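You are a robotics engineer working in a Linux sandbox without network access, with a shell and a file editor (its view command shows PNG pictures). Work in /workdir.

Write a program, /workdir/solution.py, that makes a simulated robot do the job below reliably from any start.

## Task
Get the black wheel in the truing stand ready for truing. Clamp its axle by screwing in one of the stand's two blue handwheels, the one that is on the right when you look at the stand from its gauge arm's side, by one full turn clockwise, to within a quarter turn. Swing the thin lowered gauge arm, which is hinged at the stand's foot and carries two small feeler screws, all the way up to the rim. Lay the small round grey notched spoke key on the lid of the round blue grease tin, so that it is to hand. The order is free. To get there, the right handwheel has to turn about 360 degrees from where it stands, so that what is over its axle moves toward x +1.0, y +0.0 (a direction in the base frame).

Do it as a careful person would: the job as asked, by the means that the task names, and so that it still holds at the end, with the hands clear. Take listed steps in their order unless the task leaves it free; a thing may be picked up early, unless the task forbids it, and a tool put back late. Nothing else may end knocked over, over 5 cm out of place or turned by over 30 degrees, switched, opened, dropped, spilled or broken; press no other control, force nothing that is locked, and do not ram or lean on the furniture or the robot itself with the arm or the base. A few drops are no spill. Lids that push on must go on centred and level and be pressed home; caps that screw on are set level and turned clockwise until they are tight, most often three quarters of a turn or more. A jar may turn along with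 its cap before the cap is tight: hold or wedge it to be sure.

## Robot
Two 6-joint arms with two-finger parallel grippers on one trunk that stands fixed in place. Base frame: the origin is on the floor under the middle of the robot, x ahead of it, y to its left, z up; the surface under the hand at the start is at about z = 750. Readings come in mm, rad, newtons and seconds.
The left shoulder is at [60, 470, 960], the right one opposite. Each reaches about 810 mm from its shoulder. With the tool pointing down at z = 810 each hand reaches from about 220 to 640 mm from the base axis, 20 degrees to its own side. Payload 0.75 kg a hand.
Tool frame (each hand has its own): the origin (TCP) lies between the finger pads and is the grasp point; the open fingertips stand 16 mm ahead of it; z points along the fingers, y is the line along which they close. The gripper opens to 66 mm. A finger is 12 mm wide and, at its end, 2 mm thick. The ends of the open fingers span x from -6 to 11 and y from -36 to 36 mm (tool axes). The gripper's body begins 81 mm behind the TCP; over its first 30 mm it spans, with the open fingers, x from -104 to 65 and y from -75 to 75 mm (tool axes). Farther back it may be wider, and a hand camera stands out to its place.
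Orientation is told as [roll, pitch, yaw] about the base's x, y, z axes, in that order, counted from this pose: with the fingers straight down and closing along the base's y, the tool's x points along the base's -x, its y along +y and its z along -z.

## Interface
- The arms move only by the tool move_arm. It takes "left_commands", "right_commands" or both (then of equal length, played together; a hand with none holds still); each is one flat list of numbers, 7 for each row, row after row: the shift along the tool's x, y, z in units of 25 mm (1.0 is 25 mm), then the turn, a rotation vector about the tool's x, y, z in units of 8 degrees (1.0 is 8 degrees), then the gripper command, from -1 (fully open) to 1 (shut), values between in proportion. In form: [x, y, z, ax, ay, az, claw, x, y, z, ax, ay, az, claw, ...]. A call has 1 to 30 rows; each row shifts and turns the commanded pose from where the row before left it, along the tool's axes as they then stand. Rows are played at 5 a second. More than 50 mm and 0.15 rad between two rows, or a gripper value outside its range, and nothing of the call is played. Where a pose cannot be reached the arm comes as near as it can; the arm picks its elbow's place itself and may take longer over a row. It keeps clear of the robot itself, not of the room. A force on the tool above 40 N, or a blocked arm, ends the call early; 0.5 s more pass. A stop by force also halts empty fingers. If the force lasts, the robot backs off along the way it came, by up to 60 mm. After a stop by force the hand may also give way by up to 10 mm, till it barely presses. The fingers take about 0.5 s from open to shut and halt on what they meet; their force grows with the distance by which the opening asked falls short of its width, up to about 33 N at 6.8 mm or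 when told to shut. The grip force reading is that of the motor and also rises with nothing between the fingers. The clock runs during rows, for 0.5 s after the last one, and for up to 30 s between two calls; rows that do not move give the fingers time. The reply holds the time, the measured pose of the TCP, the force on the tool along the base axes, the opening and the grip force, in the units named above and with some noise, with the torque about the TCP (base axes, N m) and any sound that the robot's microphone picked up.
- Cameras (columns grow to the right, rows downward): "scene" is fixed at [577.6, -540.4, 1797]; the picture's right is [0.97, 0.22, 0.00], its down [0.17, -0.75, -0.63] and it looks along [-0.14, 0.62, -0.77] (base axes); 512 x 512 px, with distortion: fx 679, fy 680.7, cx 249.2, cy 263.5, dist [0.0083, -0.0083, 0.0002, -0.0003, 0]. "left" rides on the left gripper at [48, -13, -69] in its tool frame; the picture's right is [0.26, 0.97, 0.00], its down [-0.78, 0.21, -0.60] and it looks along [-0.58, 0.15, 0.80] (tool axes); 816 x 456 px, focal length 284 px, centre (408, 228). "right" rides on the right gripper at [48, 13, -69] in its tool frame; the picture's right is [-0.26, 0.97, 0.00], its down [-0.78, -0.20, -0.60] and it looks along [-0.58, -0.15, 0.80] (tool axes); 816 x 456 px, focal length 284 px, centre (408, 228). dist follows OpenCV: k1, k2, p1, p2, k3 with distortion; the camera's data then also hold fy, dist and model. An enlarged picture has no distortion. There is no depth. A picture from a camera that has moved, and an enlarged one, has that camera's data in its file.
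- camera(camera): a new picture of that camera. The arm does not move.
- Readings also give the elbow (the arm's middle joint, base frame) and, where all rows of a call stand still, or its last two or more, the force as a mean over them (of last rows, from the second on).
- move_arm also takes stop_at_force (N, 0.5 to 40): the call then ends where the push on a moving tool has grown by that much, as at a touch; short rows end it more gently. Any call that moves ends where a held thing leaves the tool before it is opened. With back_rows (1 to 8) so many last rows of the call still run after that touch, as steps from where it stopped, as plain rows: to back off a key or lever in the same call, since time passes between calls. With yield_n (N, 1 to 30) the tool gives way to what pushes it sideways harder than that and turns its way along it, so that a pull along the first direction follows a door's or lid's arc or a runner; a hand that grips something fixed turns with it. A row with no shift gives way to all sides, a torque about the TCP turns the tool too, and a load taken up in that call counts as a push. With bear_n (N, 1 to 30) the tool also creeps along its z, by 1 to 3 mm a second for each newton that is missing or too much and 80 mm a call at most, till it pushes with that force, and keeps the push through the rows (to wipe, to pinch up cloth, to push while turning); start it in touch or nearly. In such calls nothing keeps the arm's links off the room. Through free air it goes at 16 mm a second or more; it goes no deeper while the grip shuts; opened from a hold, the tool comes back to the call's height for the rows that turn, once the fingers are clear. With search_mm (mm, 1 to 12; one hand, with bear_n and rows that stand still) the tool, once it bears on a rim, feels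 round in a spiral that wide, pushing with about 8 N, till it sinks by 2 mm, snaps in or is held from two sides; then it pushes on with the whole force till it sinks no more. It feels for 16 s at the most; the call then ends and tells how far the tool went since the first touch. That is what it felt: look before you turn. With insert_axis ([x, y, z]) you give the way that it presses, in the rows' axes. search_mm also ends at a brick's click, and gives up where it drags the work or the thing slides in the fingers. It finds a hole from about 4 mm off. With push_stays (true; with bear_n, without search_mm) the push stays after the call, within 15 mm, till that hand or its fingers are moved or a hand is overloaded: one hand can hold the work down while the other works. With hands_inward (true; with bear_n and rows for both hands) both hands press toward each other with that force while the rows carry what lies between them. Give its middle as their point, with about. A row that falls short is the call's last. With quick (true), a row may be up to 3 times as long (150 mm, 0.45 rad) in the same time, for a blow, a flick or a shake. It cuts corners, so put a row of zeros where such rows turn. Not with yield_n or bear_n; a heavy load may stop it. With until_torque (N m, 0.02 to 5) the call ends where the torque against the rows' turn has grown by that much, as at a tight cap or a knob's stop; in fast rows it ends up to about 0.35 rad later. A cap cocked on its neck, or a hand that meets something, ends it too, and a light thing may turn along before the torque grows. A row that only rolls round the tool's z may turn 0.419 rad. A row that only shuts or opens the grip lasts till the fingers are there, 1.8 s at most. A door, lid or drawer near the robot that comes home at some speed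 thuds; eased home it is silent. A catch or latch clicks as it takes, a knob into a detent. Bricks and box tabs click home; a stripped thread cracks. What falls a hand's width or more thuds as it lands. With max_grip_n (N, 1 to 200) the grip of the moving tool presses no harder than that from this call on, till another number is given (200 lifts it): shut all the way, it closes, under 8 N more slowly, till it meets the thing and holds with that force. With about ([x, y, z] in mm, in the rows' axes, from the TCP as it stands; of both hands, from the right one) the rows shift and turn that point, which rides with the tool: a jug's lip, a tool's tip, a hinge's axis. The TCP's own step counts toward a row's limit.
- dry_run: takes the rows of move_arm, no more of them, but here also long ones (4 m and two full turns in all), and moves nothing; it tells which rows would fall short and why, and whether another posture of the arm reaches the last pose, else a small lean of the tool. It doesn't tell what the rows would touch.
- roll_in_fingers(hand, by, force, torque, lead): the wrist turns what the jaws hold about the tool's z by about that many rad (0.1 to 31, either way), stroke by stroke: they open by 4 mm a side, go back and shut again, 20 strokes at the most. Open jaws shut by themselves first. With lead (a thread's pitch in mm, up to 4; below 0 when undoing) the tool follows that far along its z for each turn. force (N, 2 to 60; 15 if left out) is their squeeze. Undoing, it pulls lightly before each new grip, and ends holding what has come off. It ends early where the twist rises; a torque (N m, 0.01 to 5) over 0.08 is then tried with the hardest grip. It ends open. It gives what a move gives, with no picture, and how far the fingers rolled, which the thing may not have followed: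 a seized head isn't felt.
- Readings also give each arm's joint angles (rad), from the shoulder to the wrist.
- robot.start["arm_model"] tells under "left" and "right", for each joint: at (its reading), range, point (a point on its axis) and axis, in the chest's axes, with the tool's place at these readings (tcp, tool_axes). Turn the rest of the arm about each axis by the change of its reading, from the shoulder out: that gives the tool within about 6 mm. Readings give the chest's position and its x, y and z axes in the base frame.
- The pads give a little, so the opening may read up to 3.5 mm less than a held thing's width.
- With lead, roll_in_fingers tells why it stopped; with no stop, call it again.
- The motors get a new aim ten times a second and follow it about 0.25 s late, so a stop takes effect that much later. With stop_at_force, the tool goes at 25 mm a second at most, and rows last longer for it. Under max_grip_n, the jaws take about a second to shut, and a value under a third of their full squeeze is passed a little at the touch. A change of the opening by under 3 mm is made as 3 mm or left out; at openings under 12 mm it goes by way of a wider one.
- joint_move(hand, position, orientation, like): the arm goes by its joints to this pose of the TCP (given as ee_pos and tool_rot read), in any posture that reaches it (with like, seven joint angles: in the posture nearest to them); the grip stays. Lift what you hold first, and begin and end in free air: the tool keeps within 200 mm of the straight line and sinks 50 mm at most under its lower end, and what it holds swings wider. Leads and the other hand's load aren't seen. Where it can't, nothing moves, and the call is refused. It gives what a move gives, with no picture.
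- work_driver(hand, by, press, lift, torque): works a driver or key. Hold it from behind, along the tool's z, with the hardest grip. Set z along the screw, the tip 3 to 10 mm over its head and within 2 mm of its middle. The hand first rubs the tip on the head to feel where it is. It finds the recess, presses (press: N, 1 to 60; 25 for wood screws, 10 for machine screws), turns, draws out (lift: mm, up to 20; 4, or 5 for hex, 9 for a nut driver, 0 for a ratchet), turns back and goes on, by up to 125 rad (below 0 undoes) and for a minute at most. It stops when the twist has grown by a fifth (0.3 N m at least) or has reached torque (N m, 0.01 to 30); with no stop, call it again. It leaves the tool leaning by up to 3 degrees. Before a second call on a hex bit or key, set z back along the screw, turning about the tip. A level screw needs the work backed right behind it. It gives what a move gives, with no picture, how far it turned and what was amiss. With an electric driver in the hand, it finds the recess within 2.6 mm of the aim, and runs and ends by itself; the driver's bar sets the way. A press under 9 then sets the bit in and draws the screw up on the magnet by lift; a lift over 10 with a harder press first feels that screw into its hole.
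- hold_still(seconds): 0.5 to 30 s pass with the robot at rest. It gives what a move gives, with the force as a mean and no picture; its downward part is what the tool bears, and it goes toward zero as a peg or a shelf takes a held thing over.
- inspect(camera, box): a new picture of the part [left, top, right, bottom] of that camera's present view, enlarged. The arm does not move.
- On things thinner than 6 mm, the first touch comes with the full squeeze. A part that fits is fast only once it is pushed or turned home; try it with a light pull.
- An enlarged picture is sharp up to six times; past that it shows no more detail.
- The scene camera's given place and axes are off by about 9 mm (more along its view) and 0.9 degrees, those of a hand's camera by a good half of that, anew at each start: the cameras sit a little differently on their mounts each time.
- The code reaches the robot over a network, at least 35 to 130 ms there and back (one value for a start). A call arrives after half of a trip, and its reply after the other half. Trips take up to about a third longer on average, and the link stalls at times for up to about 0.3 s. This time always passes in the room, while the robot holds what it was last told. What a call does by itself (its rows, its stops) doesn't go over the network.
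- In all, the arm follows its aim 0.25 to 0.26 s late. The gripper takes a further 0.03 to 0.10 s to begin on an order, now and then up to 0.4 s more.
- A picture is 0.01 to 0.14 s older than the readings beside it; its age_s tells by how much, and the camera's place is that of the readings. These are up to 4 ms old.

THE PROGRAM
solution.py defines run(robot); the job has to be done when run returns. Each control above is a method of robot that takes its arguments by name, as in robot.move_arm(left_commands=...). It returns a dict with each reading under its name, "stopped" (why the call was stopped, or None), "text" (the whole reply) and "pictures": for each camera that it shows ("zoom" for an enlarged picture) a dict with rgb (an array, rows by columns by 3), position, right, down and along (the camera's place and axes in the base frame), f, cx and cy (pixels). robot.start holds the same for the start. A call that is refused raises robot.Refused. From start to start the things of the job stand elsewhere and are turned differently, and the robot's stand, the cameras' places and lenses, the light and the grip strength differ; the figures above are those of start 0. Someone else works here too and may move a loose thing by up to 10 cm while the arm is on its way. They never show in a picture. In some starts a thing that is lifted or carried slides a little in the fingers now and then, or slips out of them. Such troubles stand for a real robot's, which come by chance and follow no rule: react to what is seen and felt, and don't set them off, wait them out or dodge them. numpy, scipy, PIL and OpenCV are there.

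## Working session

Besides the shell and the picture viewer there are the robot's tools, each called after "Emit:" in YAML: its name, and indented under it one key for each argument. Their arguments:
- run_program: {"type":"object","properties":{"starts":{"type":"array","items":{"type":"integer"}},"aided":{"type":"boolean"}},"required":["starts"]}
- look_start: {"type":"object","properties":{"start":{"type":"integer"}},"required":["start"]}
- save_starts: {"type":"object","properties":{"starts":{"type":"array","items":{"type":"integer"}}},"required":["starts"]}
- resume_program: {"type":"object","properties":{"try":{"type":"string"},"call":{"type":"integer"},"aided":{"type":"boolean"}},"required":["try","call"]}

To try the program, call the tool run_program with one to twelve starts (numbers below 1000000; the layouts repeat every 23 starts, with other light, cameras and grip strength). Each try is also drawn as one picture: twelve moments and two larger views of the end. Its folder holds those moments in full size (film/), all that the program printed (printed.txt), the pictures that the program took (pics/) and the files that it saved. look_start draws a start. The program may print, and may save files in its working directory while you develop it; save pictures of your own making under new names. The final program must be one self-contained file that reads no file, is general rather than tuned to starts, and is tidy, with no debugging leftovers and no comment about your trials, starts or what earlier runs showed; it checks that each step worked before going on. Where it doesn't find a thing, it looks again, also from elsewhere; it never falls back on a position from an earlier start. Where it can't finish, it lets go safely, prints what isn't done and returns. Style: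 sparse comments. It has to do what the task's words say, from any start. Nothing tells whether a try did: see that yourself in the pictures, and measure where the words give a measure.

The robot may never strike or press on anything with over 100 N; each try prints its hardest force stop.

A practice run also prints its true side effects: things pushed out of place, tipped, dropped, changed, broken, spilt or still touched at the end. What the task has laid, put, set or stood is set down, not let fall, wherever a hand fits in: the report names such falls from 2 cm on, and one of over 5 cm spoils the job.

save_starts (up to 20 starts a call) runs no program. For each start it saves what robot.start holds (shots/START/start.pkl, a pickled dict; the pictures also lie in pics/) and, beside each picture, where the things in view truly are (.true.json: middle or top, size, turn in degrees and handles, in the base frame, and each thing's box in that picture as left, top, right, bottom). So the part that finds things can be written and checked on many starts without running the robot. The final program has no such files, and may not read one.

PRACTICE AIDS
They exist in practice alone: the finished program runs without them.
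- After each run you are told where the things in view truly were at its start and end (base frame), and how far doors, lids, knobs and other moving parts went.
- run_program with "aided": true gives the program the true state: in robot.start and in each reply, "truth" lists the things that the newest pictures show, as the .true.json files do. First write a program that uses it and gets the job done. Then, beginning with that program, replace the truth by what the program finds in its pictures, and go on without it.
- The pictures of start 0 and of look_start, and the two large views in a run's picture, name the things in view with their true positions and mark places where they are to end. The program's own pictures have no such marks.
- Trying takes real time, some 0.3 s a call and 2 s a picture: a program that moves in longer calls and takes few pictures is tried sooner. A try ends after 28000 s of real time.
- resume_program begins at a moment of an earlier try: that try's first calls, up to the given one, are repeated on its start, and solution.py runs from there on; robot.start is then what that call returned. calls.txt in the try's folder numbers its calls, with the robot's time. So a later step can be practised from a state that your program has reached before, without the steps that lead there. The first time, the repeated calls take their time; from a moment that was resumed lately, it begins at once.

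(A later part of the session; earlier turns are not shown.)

```bash
cd /workdir && cat src/stand.py && cat src/main.py && cat src/devlog.py
```

```text
from arm import *

PINCH_POINT, PINCH_OPENING = np.array([2.0, 0, 2]), 42.0
LOBE_ANGLE = 2 * np.pi / LOBES


class StandModel(Rigid):
    """The stand where it is thought to be; x[6] lifts its gauge arm further."""

    def __init__(self, room, lift, pivot):
        self.axes, self.middle, self.lift = room.axes, room.middle, lift
        super().__init__(stand_shape(lift).placed(room.axes, room.middle), pivot)

    def __call__(self, x, part=stand_shape):
        return part(self.lift + x[6]).placed(self.axes, self.middle).placed(*self.motion(x))

    def flex(self, points):
        local = (points - self.middle) @ self.axes
        on_gauge = np.abs(np.abs(local[:, 1:2]) - 60) < 42
        return ((on_gauge * np.cross(EY, local - HINGE)) @ self.axes.T)[None]


def locate_stand(arm, lifts=None, unsure=0.015):
    """Looks at the stand and corrects its place and the hand's axes. Gives the view, or None.

    With lifts to start from, the gauge arm has to be made out too, and its lift is noted."""
    room, view, fits = arm.room, arm.look(), []
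    for lift, (shift, angle) in product(lifts or [room.lift], ((5, 0.025), (13, 0.05))):
        body = StandModel(room, lift, arm.p)
        x, support = search_rigid(view, body, [shift] * 3 + [angle] * 3 + [unsure])
        own, seen = edge_support(view, body(x, gauge_shape))
        fits.append((min(support, own * (seen > 0.3)) if lifts else support, x, body))
        if max(fit[0] for fit in fits) > (0.65 if len(fits) == 1 else 0.5):
            break
    support, x, body = max(fits, key=lambda fit: fit[0])
    dev_view("stand", view, body(x), middle=room.middle, yaw=room.yaw, lift=room.lift, tcp=arm.p, tilt=arm.tilt, R=arm.R, x=x, truth=dict(_T))  # DEV
    dev_note("stand fit", x[:3], np.degrees(x[3:6]), support, edge_support(view, body(x))[1], len(fits), "gauge", 30.2 - np.degrees(body.lift + x[6]), *edge_support(view, body(x, gauge_shape)))  # DEV
    if support < 0.4:
        return None
    room.middle = room.middle + arm.accept(view, x)
    if lifts:
        room.lift = body.lift + x[6]
    dev_note("  middle", room.middle, "tilt", np.degrees(rotvec(arm.tilt)))  # DEV
    return view


def pinch_pose(room, grasp, turned=0.0, back=0.0):
    """The fingers astride the handwheel's rim; angles run from the gauge arm's side up over the top."""
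    first, skew, flip = grasp
    spin = turn(EY, first + turned)
    R = room.axes @ spin @ turn(EZ, skew) @ axes(EX, flip * EY)
    return room.place(RIGHT_WHEEL - WHEEL_RADIUS * spin[:, 0]) - R @ (PINCH_POINT + back * EZ), R


def plan_stroke(room):
    """The grasp for the longest clear stroke, that stroke's angle, and the posture in front of the grasp."""
    for angle in np.radians([62, 53, 46, 38, 30]):
        stations = [(0, 65), (0, 30)] + [(s * angle, 0) for s in np.linspace(0, 1, 6)] + [(angle, 25), (angle, 50)]
        plans = []
        for grasp in product(np.radians(np.arange(-45, 91, 5)), np.radians([0, 6]), (1, -1)):
            for run in posture_runs("right", [pinch_pose(room, grasp, *station) for station in stations]):
                gap = room.clearance("right", run, PINCH_OPENING, touching=("handwheel", "posts")).min()
                ease = 15 * min(np.abs(run[:, 4]).min(), 0.7) + 25 * min(run[:, 2].min(), 1.0)
                if gap > 30:
                    plans.append((min(gap, 42) + ease - 100 * grasp[1] - 2 * norm(run[0, 3:]), grasp, angle, run[0]))
        if plans:
            return max(plans, key=lambda plan: plan[0])[1:]
    raise Trouble("the handwheel is out of reach")


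def handwheel_viewpoints(arm, like):
    hub = arm.room.place(RIGHT_WHEEL)
    eyes = [(-0.6 * skew, hub - 200 * arm.room.axes @ turn(EY, np.radians(angle)) @ turn(EZ, np.radians(skew)) @ EX)
            for angle in range(-80, 121, 20) for skew in (42, 52, 62)]
    return arm.viewpoints(hub, eyes, like)


def handwheel_phase(arm):
    """The angle of the handwheel's lobes, or None where they can't be made out."""
    room, view, fits = arm.room, locate_stand(arm), []
    if view is None:
        return None
    for phase in np.arange(12) * LOBE_ANGLE / 12:
        body = Rigid(handwheel_shape(phase).placed(room.axes, room.middle), room.place(RIGHT_WHEEL))
        x, support = fit_edges(view, body, np.zeros(6), [3, 3, 3, 0.04, 0.04, 0.04], (4, 3, 2, 1.5, 1, 1))
        fits.append((support, phase - x[3:] @ room.axes[:, 1]))
        if support == max(fits)[0]: dev_shape = body(x)  # DEV
    support, phase = max(fits)
    dev_view("phase", view, dev_shape)  # DEV
    dev_note("phase", np.degrees(phase), np.array([100 * f[0] for f in fits]).round())  # DEV
    return phase if support > max(0.4, 1.3 * min(fits)[0]) else None


def pinch_angle(arm):
    u, _, w = (arm.p + arm.R @ PINCH_POINT - arm.room.place(RIGHT_WHEEL)) @ arm.room.axes
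    return np.arctan2(w, -u)


def stroke(arm, grasp, angle, push):
    """Pinches the handwheel's rim and turns it by about the angle. Gives how far the pinch went round."""
    room = arm.room
    arm.opening = PINCH_OPENING
    arm.line_to(*pinch_pose(room, grasp, 0, 25))
    arm.line_to(*pinch_pose(room, grasp), within=3.5, tries=2)
    moved = 0.0
    if 7 < arm.grip(0) < 18:
        before, off = pinch_angle(arm), arm.p - pinch_pose(room, grasp)[0]
        turns = np.linspace(0, angle, int(abs(angle) / 0.1) + 2)[1:]
        poses = [pinch_pose(room, grasp, turned) for turned in turns]
        pushes = [push * room.axes @ turn(EY, grasp[0] + turned) @ EZ for turned in turns]
        arm.trace([(p + off, R) for p, R in poses], pushes)
        moved = pinch_angle(arm) - before
        arm.relax()
    arm.grip(PINCH_OPENING)
    arm.line(arm.p - 50 * arm.R[:, 2])
    arm.opening = OPEN
    return moved


class Handwheel:
    """Keeps count of the turn: the arm's readings give it roughly, the lobes exactly."""

    def __init__(self, arm):
        self.arm = arm
        self.turned, self.unseen, self.phase = 0.0, 0.0, None

    def measure(self, viewpoints):
        phase = self.arm.observe(viewpoints, handwheel_phase)
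        if phase is None:
            raise Trouble("the handwheel can't be made out")
        if self.phase is not None:
            error = (self.phase - phase - self.unseen + LOBE_ANGLE / 2) % LOBE_ANGLE - LOBE_ANGLE / 2
            self.turned += self.unseen + error
            dev_note("turned", np.degrees(self.turned), "moved", np.degrees(self.unseen), "error", np.degrees(error))  # DEV
        self.phase, self.unseen = phase, 0.0

    def screw_in(self):
        arm, room, push = self.arm, self.arm.room, 2.5
        grasp, angle, ready = plan_stroke(room)
        dev_note("stroke plan", np.degrees(grasp[:2]), grasp[2], np.degrees(angle), ready)  # DEV
        self.measure(handwheel_viewpoints(arm, ready))
        for _ in range(16):
            wanted, before = min(angle, 2 * np.pi - self.turned), self.turned
            if wanted < np.radians(12):
                return
            arm.travel(arm.posture(*pinch_pose(room, grasp, 0, 65), ready))
            if locate_stand(arm) is None:
                raise Trouble("the handwheel is not where it was")
            self.unseen = stroke(arm, grasp, wanted, push)
            self.measure(handwheel_viewpoints(arm, ready))
            push = np.clip(push + 6 * (wanted - (self.turned - before)), 0, 7)
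        raise Trouble(f"the handwheel turned by only {np.degrees(self.turned):.0f} degrees")


def push_pose(room, way, lift, under=0.0, back=0.0):
    """The shut fingers across one of the gauge arm's rods, so far beneath it."""
    rod, azimuth, dip, roll = way
    a, b = swung(RODS[rod][1:3], lift)
    up = unit(np.cross(EY, b - a))
    R = room.axes.T @ heading(room.yaw + azimuth, dip) @ turn(EZ, roll)
    depth = 18 / abs(R[1, 2]) - 16
    edges = np.array([finger_corners(0, side)[ends] for side in (1, -1) for ends in ([1, 0], [2, 3])])
    tip, root = np.moveaxis((edges + depth * EZ) @ R.T, 1, 0)
    cut = tip + (root - tip) * (tip[:, 1] / (tip[:, 1] - root[:, 1]))[:, None]
    point = a + 0.88 * (b - a) - up * (under + 2.2 + (cut @ up).max())
    return room.place(point + R[:, 2] * (depth - back)), room.axes @ R


def plan_push(room):
    """The hand and the way to push the gauge arm up, and the posture in front of it."""
    plans, lift = [], room.lift
    stations = [(lift, 18, 78), (lift, 18, 35), (lift, 18, 0), ((lift + SWING) / 2, 0, 0), (SWING, -5, 0), (SWING, 20, 70)]
    angles = product(np.radians(range(50, 131, 10)), np.radians([8, 16, 24, 32]), np.radians([-30, 0, 30]))
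    for hand, (azimuth, dip, roll) in product(SIDE, angles):
        way = hand, SIDE[hand] * azimuth, dip, roll
        for run in posture_runs(hand, [push_pose(room, way, *station) for station in stations]):
            gaps = []
            for station, q in zip(stations, run):
                room.lift = station[0]
                gaps.append(room.clearance(hand, q, 0.0, touching=("rods", "feelers", "wheel"))[0])
            room.lift = lift
            if min(gaps) > 10:
                ease = 15 * min(np.abs(run[:, 4]).min(), 0.7) + 25 * min(run[:, 2].min(), 1.0) - norm(run[0, 3:])
                ease -= 40 * max(run[:, 2].max() - 2.6, 0) + 15 * dip + 6 * abs(azimuth - np.pi / 2)
                plans.append((min(*gaps, 35) + ease, way, run[0]))
    if not plans:
        raise Trouble("the gauge arm is out of reach")
    return max(plans, key=lambda plan: plan[0])[1:]


def measure_gauge(arm, like):
    room, target = arm.room, np.array([-165.0, 0, -150])
    eyes = [(0.5 * abs(abs(azimuth) - 70) + 0.3 * dip,
             room.place(target - 300 * heading(np.radians(azimuth), np.radians(dip))[:, 2]))
            for azimuth in (-85, -70, -55, -40, 40, 55, 70, 85) for dip in (5, 20, 35, 50)]
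    show = room.place((rim_shape() + gauge_shape(room.lift)).centre[::3])
    lifts = [room.lift, *np.radians([0, 30, 10, 20])]
    if arm.observe(arm.viewpoints(room.place(target), eyes, like, show), lambda arm: locate_stand(arm, lifts, 0.04)) is None:
        raise Trouble("the gauge arm can't be made out")


def push_gauge(arm, way, ready, goal, touch):
    """Pushes the gauge arm up to a lift and gives where the TCP then was; touch is where it last was so."""
    room = arm.room
    off = np.zeros(3) if touch is None else touch - push_pose(room, way, room.lift)[0]

    def pose(*station):
        p, R = push_pose(room, way, *station)
        return p + off, R

    arm.travel(arm.posture(*pose(room.lift, 18, 78), ready))
    if touch is None and locate_stand(arm) is None:
        raise Trouble("the gauge arm is not where it was")
    arm.grip(0)
    arm.line_to(*pose(room.lift, 18, 40), within=4)
    arm.line_to(*pose(room.lift, 18), within=4)
    lifts = np.linspace(room.lift, goal, int((goal - room.lift) / 0.05) + 2)
    arm.trace([pose(room.lift, 12), pose(room.lift, 6)] + [pose(lift) for lift in lifts])
    arm.make_up(pose(goal)[0], unit(pose(goal)[0] - pose(goal - 0.02)[0]))
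    touch, room.lift = arm.p, goal
    arm.line(*pose(goal, 16), step=6)
    arm.line(*pose(goal, 18, 70))
    arm.check()
    arm.opening = OPEN
    return touch


def raise_gauge(arms):
    """Brings the feelers up to the rim in steps, as the gauge arm can swing past it."""
    room, touch = arms["right"].room, None
    way, ready = plan_push(room)
    dev_note("push plan", way[0], np.degrees(way[1:]), ready)  # DEV
    arm = arms[way[0]]
    make_way(arms, arm)
    for _ in range(7):
        expected = room.lift
        measure_gauge(arm, ready)
        if room.lift > SWING + np.radians(0.2):
            return
        if abs(room.lift - expected) > 0.12:
            touch = None
        touch = push_gauge(arm, way, ready, SWING + np.radians(-3.5 if touch is None else 1.3), touch)
    raise Trouble("the gauge arm is not all the way up")
from key import *


def run(robot):
    scene = View(robot.start["pictures"]["scene"])
    middle, yaw, support = find_stand(scene)
    room = Room(middle, yaw)
    room.tin = next(iter(tin_candidates(scene, *BENCH)), None)
    arms = {hand: Arm(robot, hand, room) for hand in SIDE}
    raise_gauge(arms)
    Key(robot, arms).lay_on_tin()
    make_way(arms)
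import pickle as _pickle, time as _time
np.set_printoptions(precision=1, suppress=True, linewidth=200)
_N = [0]
_OUT = open("dev.txt", "w")
def dev_note(*a):
    print(*[round(float(x), 2) if isinstance(x, (float, np.floating)) else x for x in a], file=_OUT, flush=True)
_T = {}
_LOG = open("joints.pkl", "wb")
def dev_reply(arm, r):
    lag = (arm.q - arm.aim) * 1000 if hasattr(arm, "aim") else 0
    dev_note("   ", arm.hand[0], r["time_s"], arm.p, "lag", np.round(lag), "F", arm.force.round(), "w", arm.width, r["stopped"] or "", [l for l in r["text"].split("\n") if ("sound" in l or "reach" in l or "heard" in l)] or "")
    if hasattr(arm, "aim"):
        _pickle.dump((arm.hand, r["time_s"], arm.aim, arm.q, arm.force, r[arm.hand + "_ft_torque"], getattr(arm, "dev_side", None), arm.width, arm.aim_known), _LOG); _LOG.flush()
    for t in r.get("truth") or []:
        if t["name"] in ("right handwheel", "gauge arm", "round spoke key", "blue grease tin"):
            v = t.get("now", t["centre"])
            if _T.get(t["name"]) != v:
                _T[t["name"]] = v
                dev_note("TRUE", t["name"], v)
def dev_view(tag, view, shape=None, **extra):
    _N[0] += 1
    im = view.rgb.copy()
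    if shape is not None:
        _, uv, n, w = image_outline(view, shape)
        for p, q, s in zip(uv, n, view.sees(uv)):
            if s:
                t = np.array([-q[1], q[0]]) * 1.5
                cv2.line(im, tuple(((p - t) * 16).astype(int)), tuple(((p + t) * 16).astype(int)), (0, 255, 0), 1, cv2.LINE_AA, 4)
    cv2.imwrite("v%02d_%s.jpg" % (_N[0], tag), im[..., ::-1])
    d = {k: v for k, v in view.__dict__.items() if k != "tone"}
    d["free"] = np.packbits(d["free"]); d["rgb"] = cv2.imencode(".png", d["rgb"])[1]
    _pickle.dump((d, extra), open("v%02d_%s.pkl" % (_N[0], tag), "wb"))
    dev_note("view", _N[0], tag)
def dev_fit(view, body, x, support, foot):
    dev_view("fit", view, body(x), foot=foot, x=x, support=support, n=len(body.shape.centre))
    dev_note("  fit", len(body.shape.centre), foot, x[:3], np.degrees(x[3:5]), support, edge_support(view, body(x))[1])
def dev_key(view, near, fits, foot, support):
    dev_view("key", view, ring(foot + KEY_HEIGHT * EZ, EZ, KEY_RADIUS, 24) + ring(foot + KEY_HEIGHT * EZ, EZ, KEY_BORE, 16), near=near, foot=foot, support=support)
    dev_note("  key", near, "->", foot, support, np.array([100 * f[1] for f in fits]).round())
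```

```bash
cd /workdir && cat src/key.py && cat src/model.py
```

```text
from stand import *

BENCH = np.array([170.0, -560]), np.array([720.0, 560])
KEY_OPENING = 58.0


def sight_tin(view, near, reach):
    """The foot of the tin if it is seen within reach of a point, else None."""
    fits = []
    for foot in tin_candidates(view, near[:2] - reach, near[:2] + reach):
        body = Rigid(tin_shape(foot), foot)
        x, support = search_rigid(view, body, [9, 9, 9, 0.04, 0.04, 0.001], count=8000, keep=5)
        dev_fit(view, body, x, support, foot)  # DEV
        top = lid(foot) + x[:3] - body.pivot
        fits.append((rot(x[3:]) @ top + body.pivot - lid(0), support * min(1.0, 3 * edge_support(view, body(x))[1])))
    foot, support = max(fits, key=lambda fit: fit[1], default=(None, 0.0))
    return foot if support > 0.4 else None


def sight_key(view, near, reach):
    """The foot of the key if it is seen within reach of a point, else None."""
    found = key_candidates(view, near[2], near[:2] - reach, near[:2] + reach) if reach else []
    fits = [fit_key(view, foot) for foot in [near] + [foot for foot, _ in found]]
    foot, support = max(fits, key=lambda fit: fit[1])
    dev_key(view, near, fits, foot, support)  # DEV
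    return foot if support > 0.38 else None


def lid(tin):
    return tin + (TIN_HEIGHT - LID_DEPTH) * EZ


def downward_viewpoints(arm, target, distance=230.0):
    eyes = []
    for dip, azimuth in [(90, 0), *product((75, 60, 45), range(0, 360, 45))]:
        line = target - np.outer(np.linspace(0.15, 1, 12), distance * heading(np.radians(azimuth), np.radians(dip))[:, 2])
        parts = arm.room.distances(line, arm.hand)
        if min(parts[name].min() for name in ("wheel", "tin") if name in parts) > 15:
            eyes.append((0.5 * (90 - dip), line[-1]))
    around = ring(target, EZ, 90, 8).centre
    return arm.viewpoints(target, eyes, show=np.vstack([around, (around + 2 * target) / 3]))


def key_pose(foot, way, back=0.0):
    """The fingertips on either side of the key, down on what it lies on."""
    R = heading(*way)
    p = foot - R @ [3 + 8 * np.cos(way[1]), 0, 16]
    p[2] = foot[2] - (finger_corners(0, 1)[1:3] @ R[2]).min()
    return p - back * R[:, 2], R


def key_approaches(arm, foot, dip, least=10.0):
    """The clear ways down to the key's place at this dip: worth, way, and the posture above it."""
    room, found = arm.room, []
    touching = ("table", "tin") if foot[2] > TABLE + 40 else ("table",)
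    for azimuth in np.radians(range(0, 360, 15)):
        way = azimuth, dip
        for run in posture_runs(arm.hand, [key_pose(foot, way, back) for back in (0, 30, 70, 115)], 0.7):
            gap = room.clearance(arm.hand, run, KEY_OPENING, touching).min()
            if gap > least:
                ease = 10 * min(np.abs(run[:, 4]).min(), 0.7) + 15 * min(run[:, 2].min(), 1.0) - norm(run[0, 3:])
                found.append((min(gap, 35) + ease - 12 * abs(np.cos(dip)), way, run[2]))
    return found


def plan_carry(arms, key, target):
    """The arm, its way down to the key and the posture above it, such that it can also reach the target."""
    plans = []
    for arm, dip in product(arms.values(), np.radians([52, 60, 70, 80, 90, 102, 114, 124])):
        picks = key_approaches(arm, key, dip)
        for (worth, way, ready), (end_worth, _, end) in product(picks, key_approaches(arm, target, dip) if picks else []):
            plans.append((worth + 0.5 * end_worth - 10 * norm((end - ready) * JOINT_WEIGHTS), arm, way, ready))
    return max(plans, key=lambda plan: plan[0])[1:] if plans else None


class Key:
    """Finds the spoke key, takes it and lays it on the tin."""

    def __init__(self, robot, arms):
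        self.robot, self.arms, self.room = robot, arms, arms["right"].room
        self.foot = self.holder = self.way = None

    def on_tin(self, foot):
        return norm((foot - self.room.tin)[:2]) < TIN_RADIUS and foot[2] > TABLE + 40

    def look_over(self, target, measure):
        """What measure makes out from above the target, with the nearer arm that can get there."""
        middle = (target + self.room.tin) / 2 if self.room.tin is not None else target
        for arm in sorted(self.arms.values(), key=lambda arm: norm(middle - shoulder(arm.hand))):
            viewpoints = downward_viewpoints(arm, target)
            if viewpoints:
                make_way(self.arms, arm)
                return arm.observe(viewpoints[:1], measure)
        return None

    def bench_spots(self):
        spots = [self.room.place(np.array([u, v, 0])) for v in (130, -50, 320, -230) for u in (-260, -420)]
        return [np.array([x, y, TABLE]) for x, y, _ in spots if x > BENCH[0][0]]

    def find_tin(self, scene):
        for spot in tin_candidates(scene, *BENCH) + self.bench_spots():
            tin = self.look_over(lid(spot) + 20 * EZ, lambda arm: sight_tin(arm.look(), spot, 100))
            if tin is not None:
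                self.room.tin = tin
                return
        raise Trouble("the grease tin can't be found")

    def sight(self, arm, spot):
        view = arm.look()
        tin = sight_tin(view, self.room.tin, 80)
        self.room.tin = self.room.tin if tin is None else tin
        foot = sight_key(view, spot, 170)
        return foot if foot is not None or tin is None else sight_key(view, lid(tin), 50)

    def find(self):
        make_way(self.arms)
        scene = View(self.robot.camera(camera="scene")["pictures"]["scene"])
        guesses = [foot for foot, score in key_candidates(scene, TABLE, *BENCH, 2) if score > 0.1]
        dev_note("scene key", key_candidates(scene, TABLE, *BENCH, 4), "tin", tin_candidates(scene, *BENCH))  # DEV
        self.room.tin = next(iter(tin_candidates(scene, *BENCH)), self.room.tin)
        if self.room.tin is None:
            self.find_tin(scene)
        for spot in guesses + self.bench_spots():
            self.foot = self.look_over(spot, lambda arm: self.sight(arm, spot))
            if self.foot is not None:
                return
        raise Trouble("the spoke key can't be found")

    def pick(self):
        plan = plan_carry(self.arms, self.foot, lid(self.room.tin))
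        if plan is None:
            raise Trouble("the spoke key is out of reach")
        arm, way, ready = plan
        dev_note("carry plan", arm.hand, np.degrees(way), ready)  # DEV
        make_way(self.arms, arm)
        arm.travel(ready)
        for back, reach in ((70, 110), (25, 0)):
            arm.line_to(*key_pose(self.foot, way, back))
            expected, self.foot = self.foot, sight_key(arm.look(), self.foot, reach)
            if self.foot is None or norm(self.foot - expected) > 30:
                raise Trouble("the spoke key is not where it was")
            arm.opening = KEY_OPENING
        arm.line_to(*key_pose(self.foot + 8 * EZ, way), within=2, tries=2)
        arm.line(*key_pose(self.foot - 3 * EZ, way), step=5)
        arm.check()
        arm.grip(0)
        arm.line(*key_pose(self.foot, way, 25), step=8)
        if not 28 < arm.width < 39:
            raise Trouble("the spoke key is not in the fingers")
        self.holder, self.way = arm, way
        arm.line(*key_pose(self.foot, way, 115))
        arm.check()

    def carry_over(self, foot):
        arm = self.holder
        options = key_approaches(arm, foot, self.way[1])
        if not options:
            raise Trouble("the place for the spoke key is out of reach")
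        _, self.way, ready = max(options, key=lambda option: option[0] - 20 * norm((option[2] - arm.q) * JOINT_WEIGHTS))
        arm.travel(ready)

    def set_down(self, foot):
        arm = self.holder
        arm.line_to(*key_pose(foot + 14 * EZ, self.way))
        arm.line(*key_pose(foot - 4 * EZ, self.way), step=5)
        arm.check()
        arm.grip(KEY_OPENING)
        self.holder, self.foot = None, foot
        arm.line(*key_pose(foot + 15 * EZ, self.way), step=8)
        arm.opening = OPEN
        arm.line(*key_pose(foot, self.way, 80))

    def lay_on_tin(self):
        if self.holder is None:
            self.find()
            self.pick()
        arm = self.holder
        for _ in range(3):
            expected = self.room.tin
            self.carry_over(lid(expected))
            tin = sight_tin(arm.look(), expected, 120)
            if tin is None:
                raise Trouble("the grease tin is not where it was")
            self.room.tin = tin
            if norm(tin - expected) < 30:
                break
        self.set_down(lid(tin))
        view = arm.look()
        tin, self.foot = sight_tin(view, tin, 40), sight_key(view, lid(tin), 60)
        dev_note("laid", tin, self.foot)  # DEV
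        if tin is None or self.foot is None or norm((self.foot - tin)[:2]) > 30:
            raise Trouble("the spoke key is not on the lid")
from vision import *

TABLE = 750.0
TIN_RADIUS, TIN_HEIGHT, LID_DEPTH = 60.0, 72.0, 4.0
KEY_RADIUS, KEY_BORE, KEY_HEIGHT = 17.5, 11.0, 7.0

# The stand's axes start at the wheel's middle: x away from the gauge arm, y along the axle to the left.
AXLE_HEIGHT, LEAN = 348.4, 0.048
RIM_RADIUS = 209.0
RIGHT_WHEEL, LEFT_WHEEL = -139.6 * EY, 153.7 * EY
WHEEL_RADIUS, LOBES = 34.1, 7
HINGE = np.array([-18.0, 17, -260])
SWING = np.radians(30.2)
RODS = {"right": np.array([[-18, -25, -260], [-86, -28, -282], [-241, -34, -224], [-261, -33.5, -186]]),
        "left": np.array([[-18, 59, -260], [-85, 54, -282], [-241, 34, -224], [-261, 33.5, -186]])}
FEELERS = np.array([[-261, -48.5, -186], [-261, 48.5, -186]])


def stand_axes(yaw):
    return rot(yaw * EZ) @ rot(LEAN * EX)


def swung(points, lift):
    return (points - HINGE) @ rot(lift * EY).T + HINGE


def rim_shape():
    profile = [(r, side * h) for r, h in ((0, 14.5), (-8, 14.5), (-12.7, 9.4)) for side in (1, -1)]
    return ring(np.zeros(3), EY, RIM_RADIUS, 72, profile)


def gauge_shape(lift):
    shape = bar(swung(RODS["left"], lift), 12, radius=2.2) + bar(swung(RODS["right"], lift), 12, radius=2.2)
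    for knob in swung(FEELERS, lift):
        shape += ring(knob, EY, 10, 10, [(0, 3.6), (0, -3.6)], side=1)
    return shape


def frame_shape():
    wheels = [ring(at, EY, WHEEL_RADIUS, 28, thickness=6.3, side=1) for at in (RIGHT_WHEEL, LEFT_WHEEL)]
    return rim_shape() + wheels[0] + wheels[1]


def stand_shape(lift):
    return frame_shape() + gauge_shape(lift)


def handwheel_shape(phase):
    """The right handwheel as seen from outside, its lobes at the given angle from the stand's x."""
    def rim(angle):
        radius = WHEEL_RADIUS + 1.7 * np.cos(LOBES * (angle - phase))
        return radius[:, None] * (np.outer(np.cos(angle), EX) + np.outer(np.sin(angle), EZ))

    angle = np.arange(56) * 2 * np.pi / 56
    shape = Shape(RIGHT_WHEEL + rim(angle), rim(angle + 0.01) - rim(angle), radius=6.3, outward=rim(angle))
    for a in phase + np.arange(LOBES) * 2 * np.pi / LOBES:
        shape += ring(RIGHT_WHEEL + [21.6 * np.cos(a), -3, 21.6 * np.sin(a)], EY, 7.1, 8, side=-1)
    return shape


def tin_shape(foot):
    top = foot + TIN_HEIGHT * EZ
    body = ring(top, EZ, TIN_RADIUS, 48, [(0, 0), (0, -TIN_HEIGHT)], side=1)
    return body + ring(top, EZ, TIN_RADIUS, 40, side=1, weight=0.6) + ring(top, EZ, 54, 40, side=-1, weight=0.6)


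def finger_corners(width, side):
    corners = np.array([[13.8, 14.8, -14], [8.2, 0, 16], [-2.1, 0, 16], [-19.6, 4.7, -34]])
    return (corners + width / 2 * EY) * [1, side, 1]


def finger_shape(width):
    parts = []
    for side in (1, -1):
        corners = finger_corners(width, side)
        for i, outward in enumerate(([1, 0, 0.3], [0, 0, 1], [-1, -side, 0])):
            parts.append(bar(corners[i:i + 2], 3, outward=np.array(outward, float)))
    return sum(parts[1:], parts[0])
```

```bash
cd /workdir && cat src/vision.py && cat src/detect.py
```

```text
import cv2
import numpy as np
from kin import *


class View:
    """A picture with its camera; R holds the picture's right, down and along as columns."""

    def __init__(self, picture):
        self.rgb = np.ascontiguousarray(picture["rgb"])
        self.h, self.w = self.rgb.shape[:2]
        self.p = np.array(picture["position"], float)
        axes = np.column_stack([picture["right"], picture["down"], picture["along"]])
        self.R = Rotation.from_matrix(axes).as_matrix()
        self.f = np.array([picture["f"], picture.get("fy") or picture["f"]], float)
        self.c = np.array([picture["cx"], picture["cy"]], float)
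        self.k = picture.get("dist")
        self.free = np.ones((self.h, self.w), bool)
        tone = np.sqrt(self.rgb.astype(np.float32) + 4)
        tone *= 11 / np.percentile(tone, 75)
        grey = tone.mean(2)
        self.tone = np.dstack([grey, 1.5 * (tone[..., 0] - tone[..., 2]), 2.5 * (tone[..., 1] - grey)])

    def distortion(self, xy):
        if self.k is None:
            return 1.0
        r2 = np.minimum((xy ** 2).sum(-1, keepdims=True), 2)
        return 1 + r2 * (self.k[0] + r2 * self.k[1])

    def pixels(self, local):
        xy = local[..., :2] / np.maximum(local[..., 2:], 1)
        return xy * self.distortion(xy) * self.f + self.c

    def project(self, points):
        return self.pixels((np.asarray(points) - self.p) @ self.R)

    def ray(self, uv):
        xy = (np.asarray(uv, float) - self.c) / self.f
        xy = xy / self.distortion(xy)
        return unit(np.concatenate([xy, np.ones_like(xy[..., :1])], -1) @ self.R.T)

    def on_level(self, uv, z):
        d = self.ray(uv)
        return self.p + d * (z - self.p[2]) / np.minimum(d[..., 2:], -1e-3)

    def sees(self, uv):
        u, v = uv[..., 0], uv[..., 1]
        inside = (u > 2) & (u < self.w - 3) & (v > 2) & (v < self.h - 3)
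        return inside & self.free[np.clip(v, 0, self.h - 1).astype(int), np.clip(u, 0, self.w - 1).astype(int)]

    def edge_maps(self, spread):
        """For 16 directions: how near a dark-to-light (or, less, any) edge of that direction is."""
        smooth = cv2.GaussianBlur(self.tone, (0, 0), 0.9)
        gx, gy = (cv2.Sobel(smooth, -1, a, 1 - a, scale=1 / 8) for a in (1, 0))
        power = (gx ** 2 + gy ** 2).sum(2)
        size = 2 * int(spread) + 1
        disc = cv2.getStructuringElement(cv2.MORPH_ELLIPSE, (size, size))
        maps = []
        for a in np.arange(16) * np.pi / 8:
            g = gx * np.float32(np.cos(a)) + gy * np.float32(np.sin(a))
            along = (g ** 2).sum(2)
            e = along / (along + 0.12) * (along / (power + 1e-6)) ** 4 * np.where(g[..., 0] > 0, 1, 0.45)
            e = cv2.dilate(e.astype(np.float32) * self.free, disc)
            maps.append(cv2.GaussianBlur(e, (0, 0), max(0.6, 0.6 * spread)))
        maps = np.array(maps)
        maps -= 0.8 * maps.mean(0)
        return maps * self.free


def sample(image, uv):
    uv = np.asarray(uv, np.float32)
    flat = uv.reshape(-1, uv.shape[-2], 2)
    out = cv2.remap(image, flat[..., 0], flat[..., 1], cv2.INTER_LINEAR, borderMode=cv2.BORDER_REPLICATE)
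    return out.reshape(uv.shape[:-1] + image.shape[2:])


class Shape:
    """Short pieces of swept convex sections, whose outlines are matched to edges."""

    CORNERS = 6

    def __init__(self, centre, tangent, section=None, radius=0.0, weight=1.0, outward=None):
        n = len(centre)
        self.centre, self.tangent = np.array(centre, float), unit(tangent) * np.ones((n, 1))
        section = np.zeros((n, 1, 3)) if section is None else np.asarray(section, float) * np.ones((n, 1, 1))
        self.section = section[:, np.arange(self.CORNERS) % section.shape[1]]
        self.radius, self.weight = radius * np.ones(n), weight * np.ones(n)
        self.outward = np.zeros((n, 3)) if outward is None else outward * np.ones((n, 1))

    def __add__(self, other):
        both = object.__new__(Shape)
        both.__dict__ = {k: np.concatenate([v, other.__dict__[k]]) for k, v in self.__dict__.items()}
        return both

    def placed(self, R, t):
        out = object.__new__(Shape)
        out.__dict__ = {k: v @ R.T if v.ndim > 1 else v for k, v in self.__dict__.items()}
        out.centre = out.centre + t
        return out

    def outline(self, eye):
        """Outline points seen from eye, with their tangents, outward normals and weights."""
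        across = unit(np.cross(self.tangent, self.centre - eye) + 1e-9)
        parts = []
        for n in (across, -across):
            corner = np.einsum("ikj,ij->ik", self.section, n).argmax(1)
            points = self.centre + self.section[np.arange(len(n)), corner] + self.radius[:, None] * n
            keep = (self.outward * n).sum(1) >= 0
            parts.append((points[keep], self.tangent[keep], n[keep], self.weight[keep]))
        return [np.concatenate(x) for x in zip(*parts)]


def bar(path, step, **kind):
    centre, tangent = [], []
    path = np.array(path, float)
    for a, b in zip(path, path[1:]):
        n = max(1, round(np.linalg.norm(b - a) / step))
        centre += [a + (b - a) * (i + 0.5) / n for i in range(n)]
        tangent += [b - a] * n
    return Shape(centre, tangent, **kind)


def ring(middle, axis, radius, count, profile=((0, 0),), thickness=0.0, weight=1.0, side=0):
    """profile lists (radial, axial) corners; side keeps only the outer (1) or inner (-1) outline."""
    axis = unit(axis)
    a = unit(np.cross(axis, [0.6, 0, 0.8] if abs(axis[1]) > 0.5 else [0, 1, 0]))
    angle = (np.arange(count) + 0.5) * 2 * np.pi / count
    out = np.outer(np.cos(angle), a) + np.outer(np.sin(angle), np.cross(axis, a))
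    section = np.stack([r * out + h * axis for r, h in profile], 1)
    return Shape(middle + radius * out, np.cross(axis, out), section, thickness, weight, side * out)


def image_outline(view, shape):
    """The outline in the picture: 3D points, pixels, pixel normals and weights of what is in sight."""
    points, tangent, normal, weight = shape.outline(view.p)
    uv = view.project(points)
    t = unit(view.project(points + tangent) - uv + 1e-9)
    n = np.column_stack([t[:, 1], -t[:, 0]])
    n *= np.sign(((view.project(points + normal) - uv) * n).sum(1, keepdims=True))
    ahead = (points - view.p) @ view.R[:, 2] > 25
    return points[ahead], uv[ahead], n[ahead], weight[ahead]


def direction_bins(n):
    return np.round(np.arctan2(n[..., 1], n[..., 0]) * 8 / np.pi).astype(int) % 16


def map_score(maps, bins, uv, weight):
    h, w = maps.shape[1:]
    u, v = (uv[..., 0] + 0.5).astype(int), (uv[..., 1] + 0.5).astype(int)
    inside = (u >= 0) & (u < w) & (v >= 0) & (v < h)
    return (maps[bins, np.clip(v, 0, h - 1), np.clip(u, 0, w - 1)] * inside) @ weight


def edge_strength(view, uv, n, reach):
    """Edge strength (0 to 1) at offsets along each normal."""
    offsets = np.arange(-reach - 1, reach + 1.01, 0.5)
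    t = np.column_stack([-n[:, 1], n[:, 0]])
    line = uv[:, None] + offsets[:, None] * n[:, None]
    profile = sum(sample(view.tone, line + s * t[:, None]) for s in (-2, -1, 0, 1, 2)) / 5
    g = (profile[:, 4:] - profile[:, :-4]) / 2
    power = (g ** 2).sum(2)
    peak = power / (cv2.dilate(power, np.ones((1, 5))) + 1e-6)
    return offsets[2:-2], power / (power + 0.1) * peak ** 3 * np.where(g[..., 0] > 0, 1, 0.5)


def fit_edges(view, shape_at, x, sigma, widths=(4, 3, 2, 1.5, 1, 1), prior=None):
    """Adjusts x until the outline of shape_at(x) lies on edges. Gives x and the share that does."""
    x, sigma = np.array(x, float), np.array(sigma, float)
    prior = x.copy() if prior is None else prior
    for width in widths:
        points, uv, n, weight = image_outline(view, shape_at(x))
        weight = weight * view.sees(uv)
        if weight.sum() < 5:
            return x, 0.0
        offsets, strength = edge_strength(view, uv, n, int(2.5 * width) + 1)
        belief = strength * np.exp(-0.5 * (offsets / width) ** 2)
        total = belief.sum(1)
        shift = belief @ offsets / (total + 1e-6)
        J = shape_at.jacobian(view, x, points, n)
        w = weight * total / (total + 0.6) / (1 + width ** 2)
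        H = J.T @ (J * w[:, None]) + np.diag(sigma ** -2)
        x = x + np.linalg.solve(H, J.T @ (w * shift) + (prior - x) / sigma ** 2)
    return x, edge_support(view, shape_at(x))[0]


def edge_support(view, shape, width=1.2):
    """The share of the outline in sight that lies on an edge, and the share that is in sight."""
    _, uv, n, weight = image_outline(view, shape)
    seen = weight * view.sees(uv)
    if seen.sum() < 5:
        return 0.0, 0.0
    offsets, strength = edge_strength(view, uv, n, 3)
    best = (strength * np.exp(-0.5 * (offsets / width) ** 2)).max(1)
    return best @ seen / seen.sum(), seen.sum() / weight.sum()


class Rigid:
    """A shape shifted by x[:3] and turned by the rotation vector x[3:] about a pivot."""

    def __init__(self, shape, pivot):
        self.shape, self.pivot = shape, np.array(pivot, float)

    def motion(self, x):
        R = rot(x[3:6])
        return R, self.pivot - R @ self.pivot + R @ x[:3]

    def __call__(self, x):
        return self.shape.placed(*self.motion(x))

    def flex(self, points):
        """How these points move with each further entry of x."""
        return np.zeros((0, *points.shape))

    def jacobian(self, view, x, points, n):
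        uv = view.project(points)
        slope = np.column_stack([((view.project(points + e) - uv) * n).sum(1) for e in np.eye(3)])
        R, t = self.motion(x)
        flex = self.flex((points - t) @ R) @ R.T
        return np.hstack([slope, np.cross(points - self.pivot, slope), (flex * slope).sum(2).T])


def search_rigid(view, body, sigma, count=20000, keep=6, spread=4):
    """The best fit of a rigid body within about 2.5 sigma of where it is given."""
    sigma = np.array(sigma, float)
    rng = np.random.default_rng(0)
    points, uv, n, weight = image_outline(view, body.shape)
    near = np.flatnonzero((np.abs(uv - [view.w / 2, view.h / 2]) < [view.w / 2 + 40, view.h / 2 + 40]).all(1))
    if len(near) < 10:
        return 0 * sigma, 0.0
    near = rng.permutation(near)[:260]
    flex = body.flex(points[near])
    points, bins, weight = points[near] - body.pivot, direction_bins(n[near]), weight[near] / weight[near].sum()

    def score(maps, xs):
        out = []
        for part in np.array_split(xs, len(xs) // 2000 + 1):
            moved = points + part[:, None, :3] + np.tensordot(part[:, 6:], flex, 1)
            local = moved @ (rot(part[:, 3:6]).transpose(0, 2, 1) @ view.R) + (body.pivot - view.p) @ view.R
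            out.append(map_score(maps, bins, view.pixels(local.astype(np.float32)), weight))
        return np.concatenate(out) - 0.003 * ((xs / sigma) ** 2).sum(1)

    maps = view.edge_maps(spread)
    xs = rng.normal(size=(count, len(sigma))) * sigma * 1.1
    xs = xs[np.argsort(-score(maps, xs))[:40]]
    for step, size in ((0.3, spread), (0.18, spread), (0.12, spread / 2), (0.06, spread / 2)):
        maps = maps if step != 0.12 else view.edge_maps(size)
        trials = xs[:, None] + rng.normal(size=(len(xs), 120, len(sigma))) * sigma * step
        trials[:, 0] = xs
        scores = score(maps, trials.reshape(-1, len(sigma))).reshape(len(xs), -1)
        xs = trials[np.arange(len(xs)), scores.argmax(1)][np.argsort(-scores.max(1))]
    fits = [fit_edges(view, body, x, sigma, prior=0 * sigma) for x in xs[:keep]]
    return max(fits, key=lambda fit: fit[1] - 0.003 * ((fit[0] / sigma) ** 2).sum())
from model import *


def local_maxima(score, size, count):
    peaks = np.argwhere((score >= cv2.dilate(score, np.ones((size, size)))) & (score > 0))
    return peaks[np.argsort(-score[tuple(peaks.T)])[:count]]


def find_stand(view, lift=0.0):
    """The stand's middle and yaw, and how well its outline is borne out."""
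    maps = view.edge_maps(4)
    shape = stand_shape(lift)
    height = TABLE + AXLE_HEIGHT
    cell = np.array([[x, y, 0] for x in np.arange(-66, 67, 12) for y in np.arange(-66, 67, 12)], np.float32)
    found = []
    for yaw in np.radians(np.arange(-90, 91, 6)):
        turned = shape.placed(stand_axes(yaw), np.zeros(3))
        for middle in [np.array([x, y, height]) for x in np.arange(320, 900, 144) for y in np.arange(-720, 721, 144)]:
            points, uv, n, weight = (a[::3] for a in image_outline(view, turned.placed(np.eye(3), middle)))
            if view.sees(uv).sum() < 30:
                continue
            scores = map_score(maps, direction_bins(n), view.project(points + cell[:, None]), weight / weight.sum())
            found.append((scores.max(), middle + cell[scores.argmax()], yaw))
    found.sort(key=lambda f: -f[0])
    fits = []
    for _, middle, yaw in found[:10]:
        body = Rigid(shape.placed(stand_axes(yaw), middle), middle)
        x, support = fit_edges(view, body, np.zeros(6), [20, 20, 15, 0.012, 0.012, 0.06], (5, 5, 4, 3, 3, 2, 2, 1, 1))
        fits.append((support * edge_support(view, body(x))[1] ** 0.5, middle + x[:3], yaw + x[5]))
    if not fits:
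        return None, 0.0, 0.0
    support, middle, yaw = max(fits, key=lambda f: f[0])
    return np.array([middle[0], middle[1], height]), yaw, support


def level_grid(z, low, high, step):
    x, y = np.meshgrid(np.arange(low[0], high[0], step), np.arange(low[1], high[1], step), indexing="ij")
    return np.dstack([x, y, np.full(x.shape, z)])


def from_above(view, image, grid):
    """The image laid onto a level grid, and where it is in sight."""
    uv = view.project(grid)
    return sample(image, uv), view.sees(uv) & ((grid - view.p) @ view.R[:, 2] > 30)


def band_mean(image, seen, inner, outer, step, sector=None):
    r = int(outer / step) + 1
    x, y = np.mgrid[-r:r + 1, -r:r + 1] * step
    kernel = np.clip((outer - np.hypot(x, y)) / step + 0.5, 0, 1) * np.clip((np.hypot(x, y) - inner) / step + 0.5, 0, 1)
    if sector is not None:
        kernel = kernel * (np.cos(np.arctan2(y, x) - sector) > 0.8)
    kernel = (kernel / kernel.sum()).astype(np.float32)
    share = cv2.filter2D(seen.astype(np.float32), -1, kernel, borderType=cv2.BORDER_CONSTANT)
    return cv2.filter2D(image * seen, -1, kernel, borderType=cv2.BORDER_CONSTANT) / np.maximum(share, 0.05), share


def tin_blue(rgb):
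    r, g, b = (cv2.GaussianBlur(rgb, (0, 0), 0.8).astype(np.float32) + 6).transpose(2, 0, 1)
    cyan = np.clip(((g - r) / (b - r + 1e-3) - 0.25) / 0.15, 0, 1)
    return np.clip(((b - r) / (b + r) - 0.06) / 0.08, 0, 1) * cyan


def tin_candidates(view, low, high):
    """Places where a blue patch of the tin's size stands, the likeliest first."""
    blue = tin_blue(view.rgb)
    grid = level_grid(TABLE + TIN_HEIGHT, low - 140, high + 140, 4.0)
    lid, seen = from_above(view, blue, grid)
    foot, foot_seen = from_above(view, blue, grid - TIN_HEIGHT * EZ)
    top, share = band_mean(lid, seen, -9, 55, 4.0)
    bottom = band_mean(foot, foot_seen, -9, 55, 4.0)[0]
    around = band_mean(lid, seen, 110, 135, 4.0)[0]
    score = (top + bottom) / 2 * np.clip(share * 2, 0, 1) - around - 0.35
    return [grid[i, j] - TIN_HEIGHT * EZ for i, j in local_maxima(score, 25, 3)]


def key_candidates(view, level, low, high, count=5):
    """Places where a ring of the key's size stands out from the level it would lie on."""
    step = 1.5
    grid = level_grid(level + KEY_HEIGHT * 0.6, low - 30, high + 30, step)
    rgb = np.log(view.rgb.astype(np.float32) + 10)
    flat, seen = from_above(view, rgb, grid)
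    ground = cv2.medianBlur(np.clip(flat * 45, 0, 255).astype(np.uint8), 51).astype(np.float32) / 45
    change = flat - ground
    shade = change.mean(2)
    odd = np.abs(shade) + 3 * np.abs(change[..., 0] - change[..., 2])
    odd = np.minimum(odd, 0.8).astype(np.float32)
    arcs = np.sort([band_mean(odd, seen, 11.5, 17, step, a)[0] for a in np.arange(8) * np.pi / 4], 0)
    ring_mean, share = band_mean(odd, seen, 11.5, 17, step)
    hole, outside = band_mean(odd, seen, -9, 6, step)[0], band_mean(odd, seen, 22, 30, step)[0]
    score = ((ring_mean + arcs[1]) / 2 - 0.5 * hole - outside) * (share > 0.8)
    return [(grid[i, j] * [1, 1, 0] + level * EZ, score[i, j]) for i, j in local_maxima(score, 21, count)]


def fit_key(view, foot):
    """Where the key near this foot point lies, found by its top being greyer than the bench or the lid."""
    rgb = np.log(view.rgb.astype(np.float32) + 6)
    greyness = cv2.GaussianBlur(rgb[..., 2] - rgb[..., 0], (0, 0), 0.7) * (-0.5 if foot[2] > TABLE + 40 else 1)
    angle = np.arange(48) * np.pi / 24
    spokes = np.column_stack([np.cos(angle), np.sin(angle), 0 * angle])
    sight = foot + KEY_HEIGHT * EZ - view.p
    pixel = norm(sight) / view.f[0]
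    frame = axes(sight, view.R[:, 1]) * [1, 1, 0.25 * norm(sight) / KEY_RADIUS]
    rng, best = np.random.default_rng(0), np.zeros(6)
    for spread, gap in ((3, 2.5), (1.5, 2), (0.8, 1.2 * pixel + 0.4), (0.4, 1.2 * pixel), (0.2, 1.2 * pixel)):
        x = best + rng.normal(size=(500, 6)) * spread * [1, 1, 1, 0.03, 0.03, 0]
        radii = np.array([KEY_RADIUS - gap, KEY_BORE + gap, KEY_RADIUS + gap, KEY_BORE - gap])
        points = (radii[:, None, None] * spokes).reshape(-1, 3) @ rot(x[:, 3:]).transpose(0, 2, 1)
        uv = view.project(view.p + sight + (x[:, :3] @ frame.T)[:, None] + points)
        (on, off), seen = np.split(sample(greyness, uv), 2, 1), np.logical_and(*np.split(view.sees(uv), 2, 1))
        contrast = (np.tanh((on - off) / 0.15) * seen).sum(1) / np.maximum(seen.sum(1), 60)
        i = np.argmax(contrast - 3 * (x[:, 3:] ** 2).sum(1))
        best, support = x[i], contrast[i]
    return foot + frame @ best[:3], support
```

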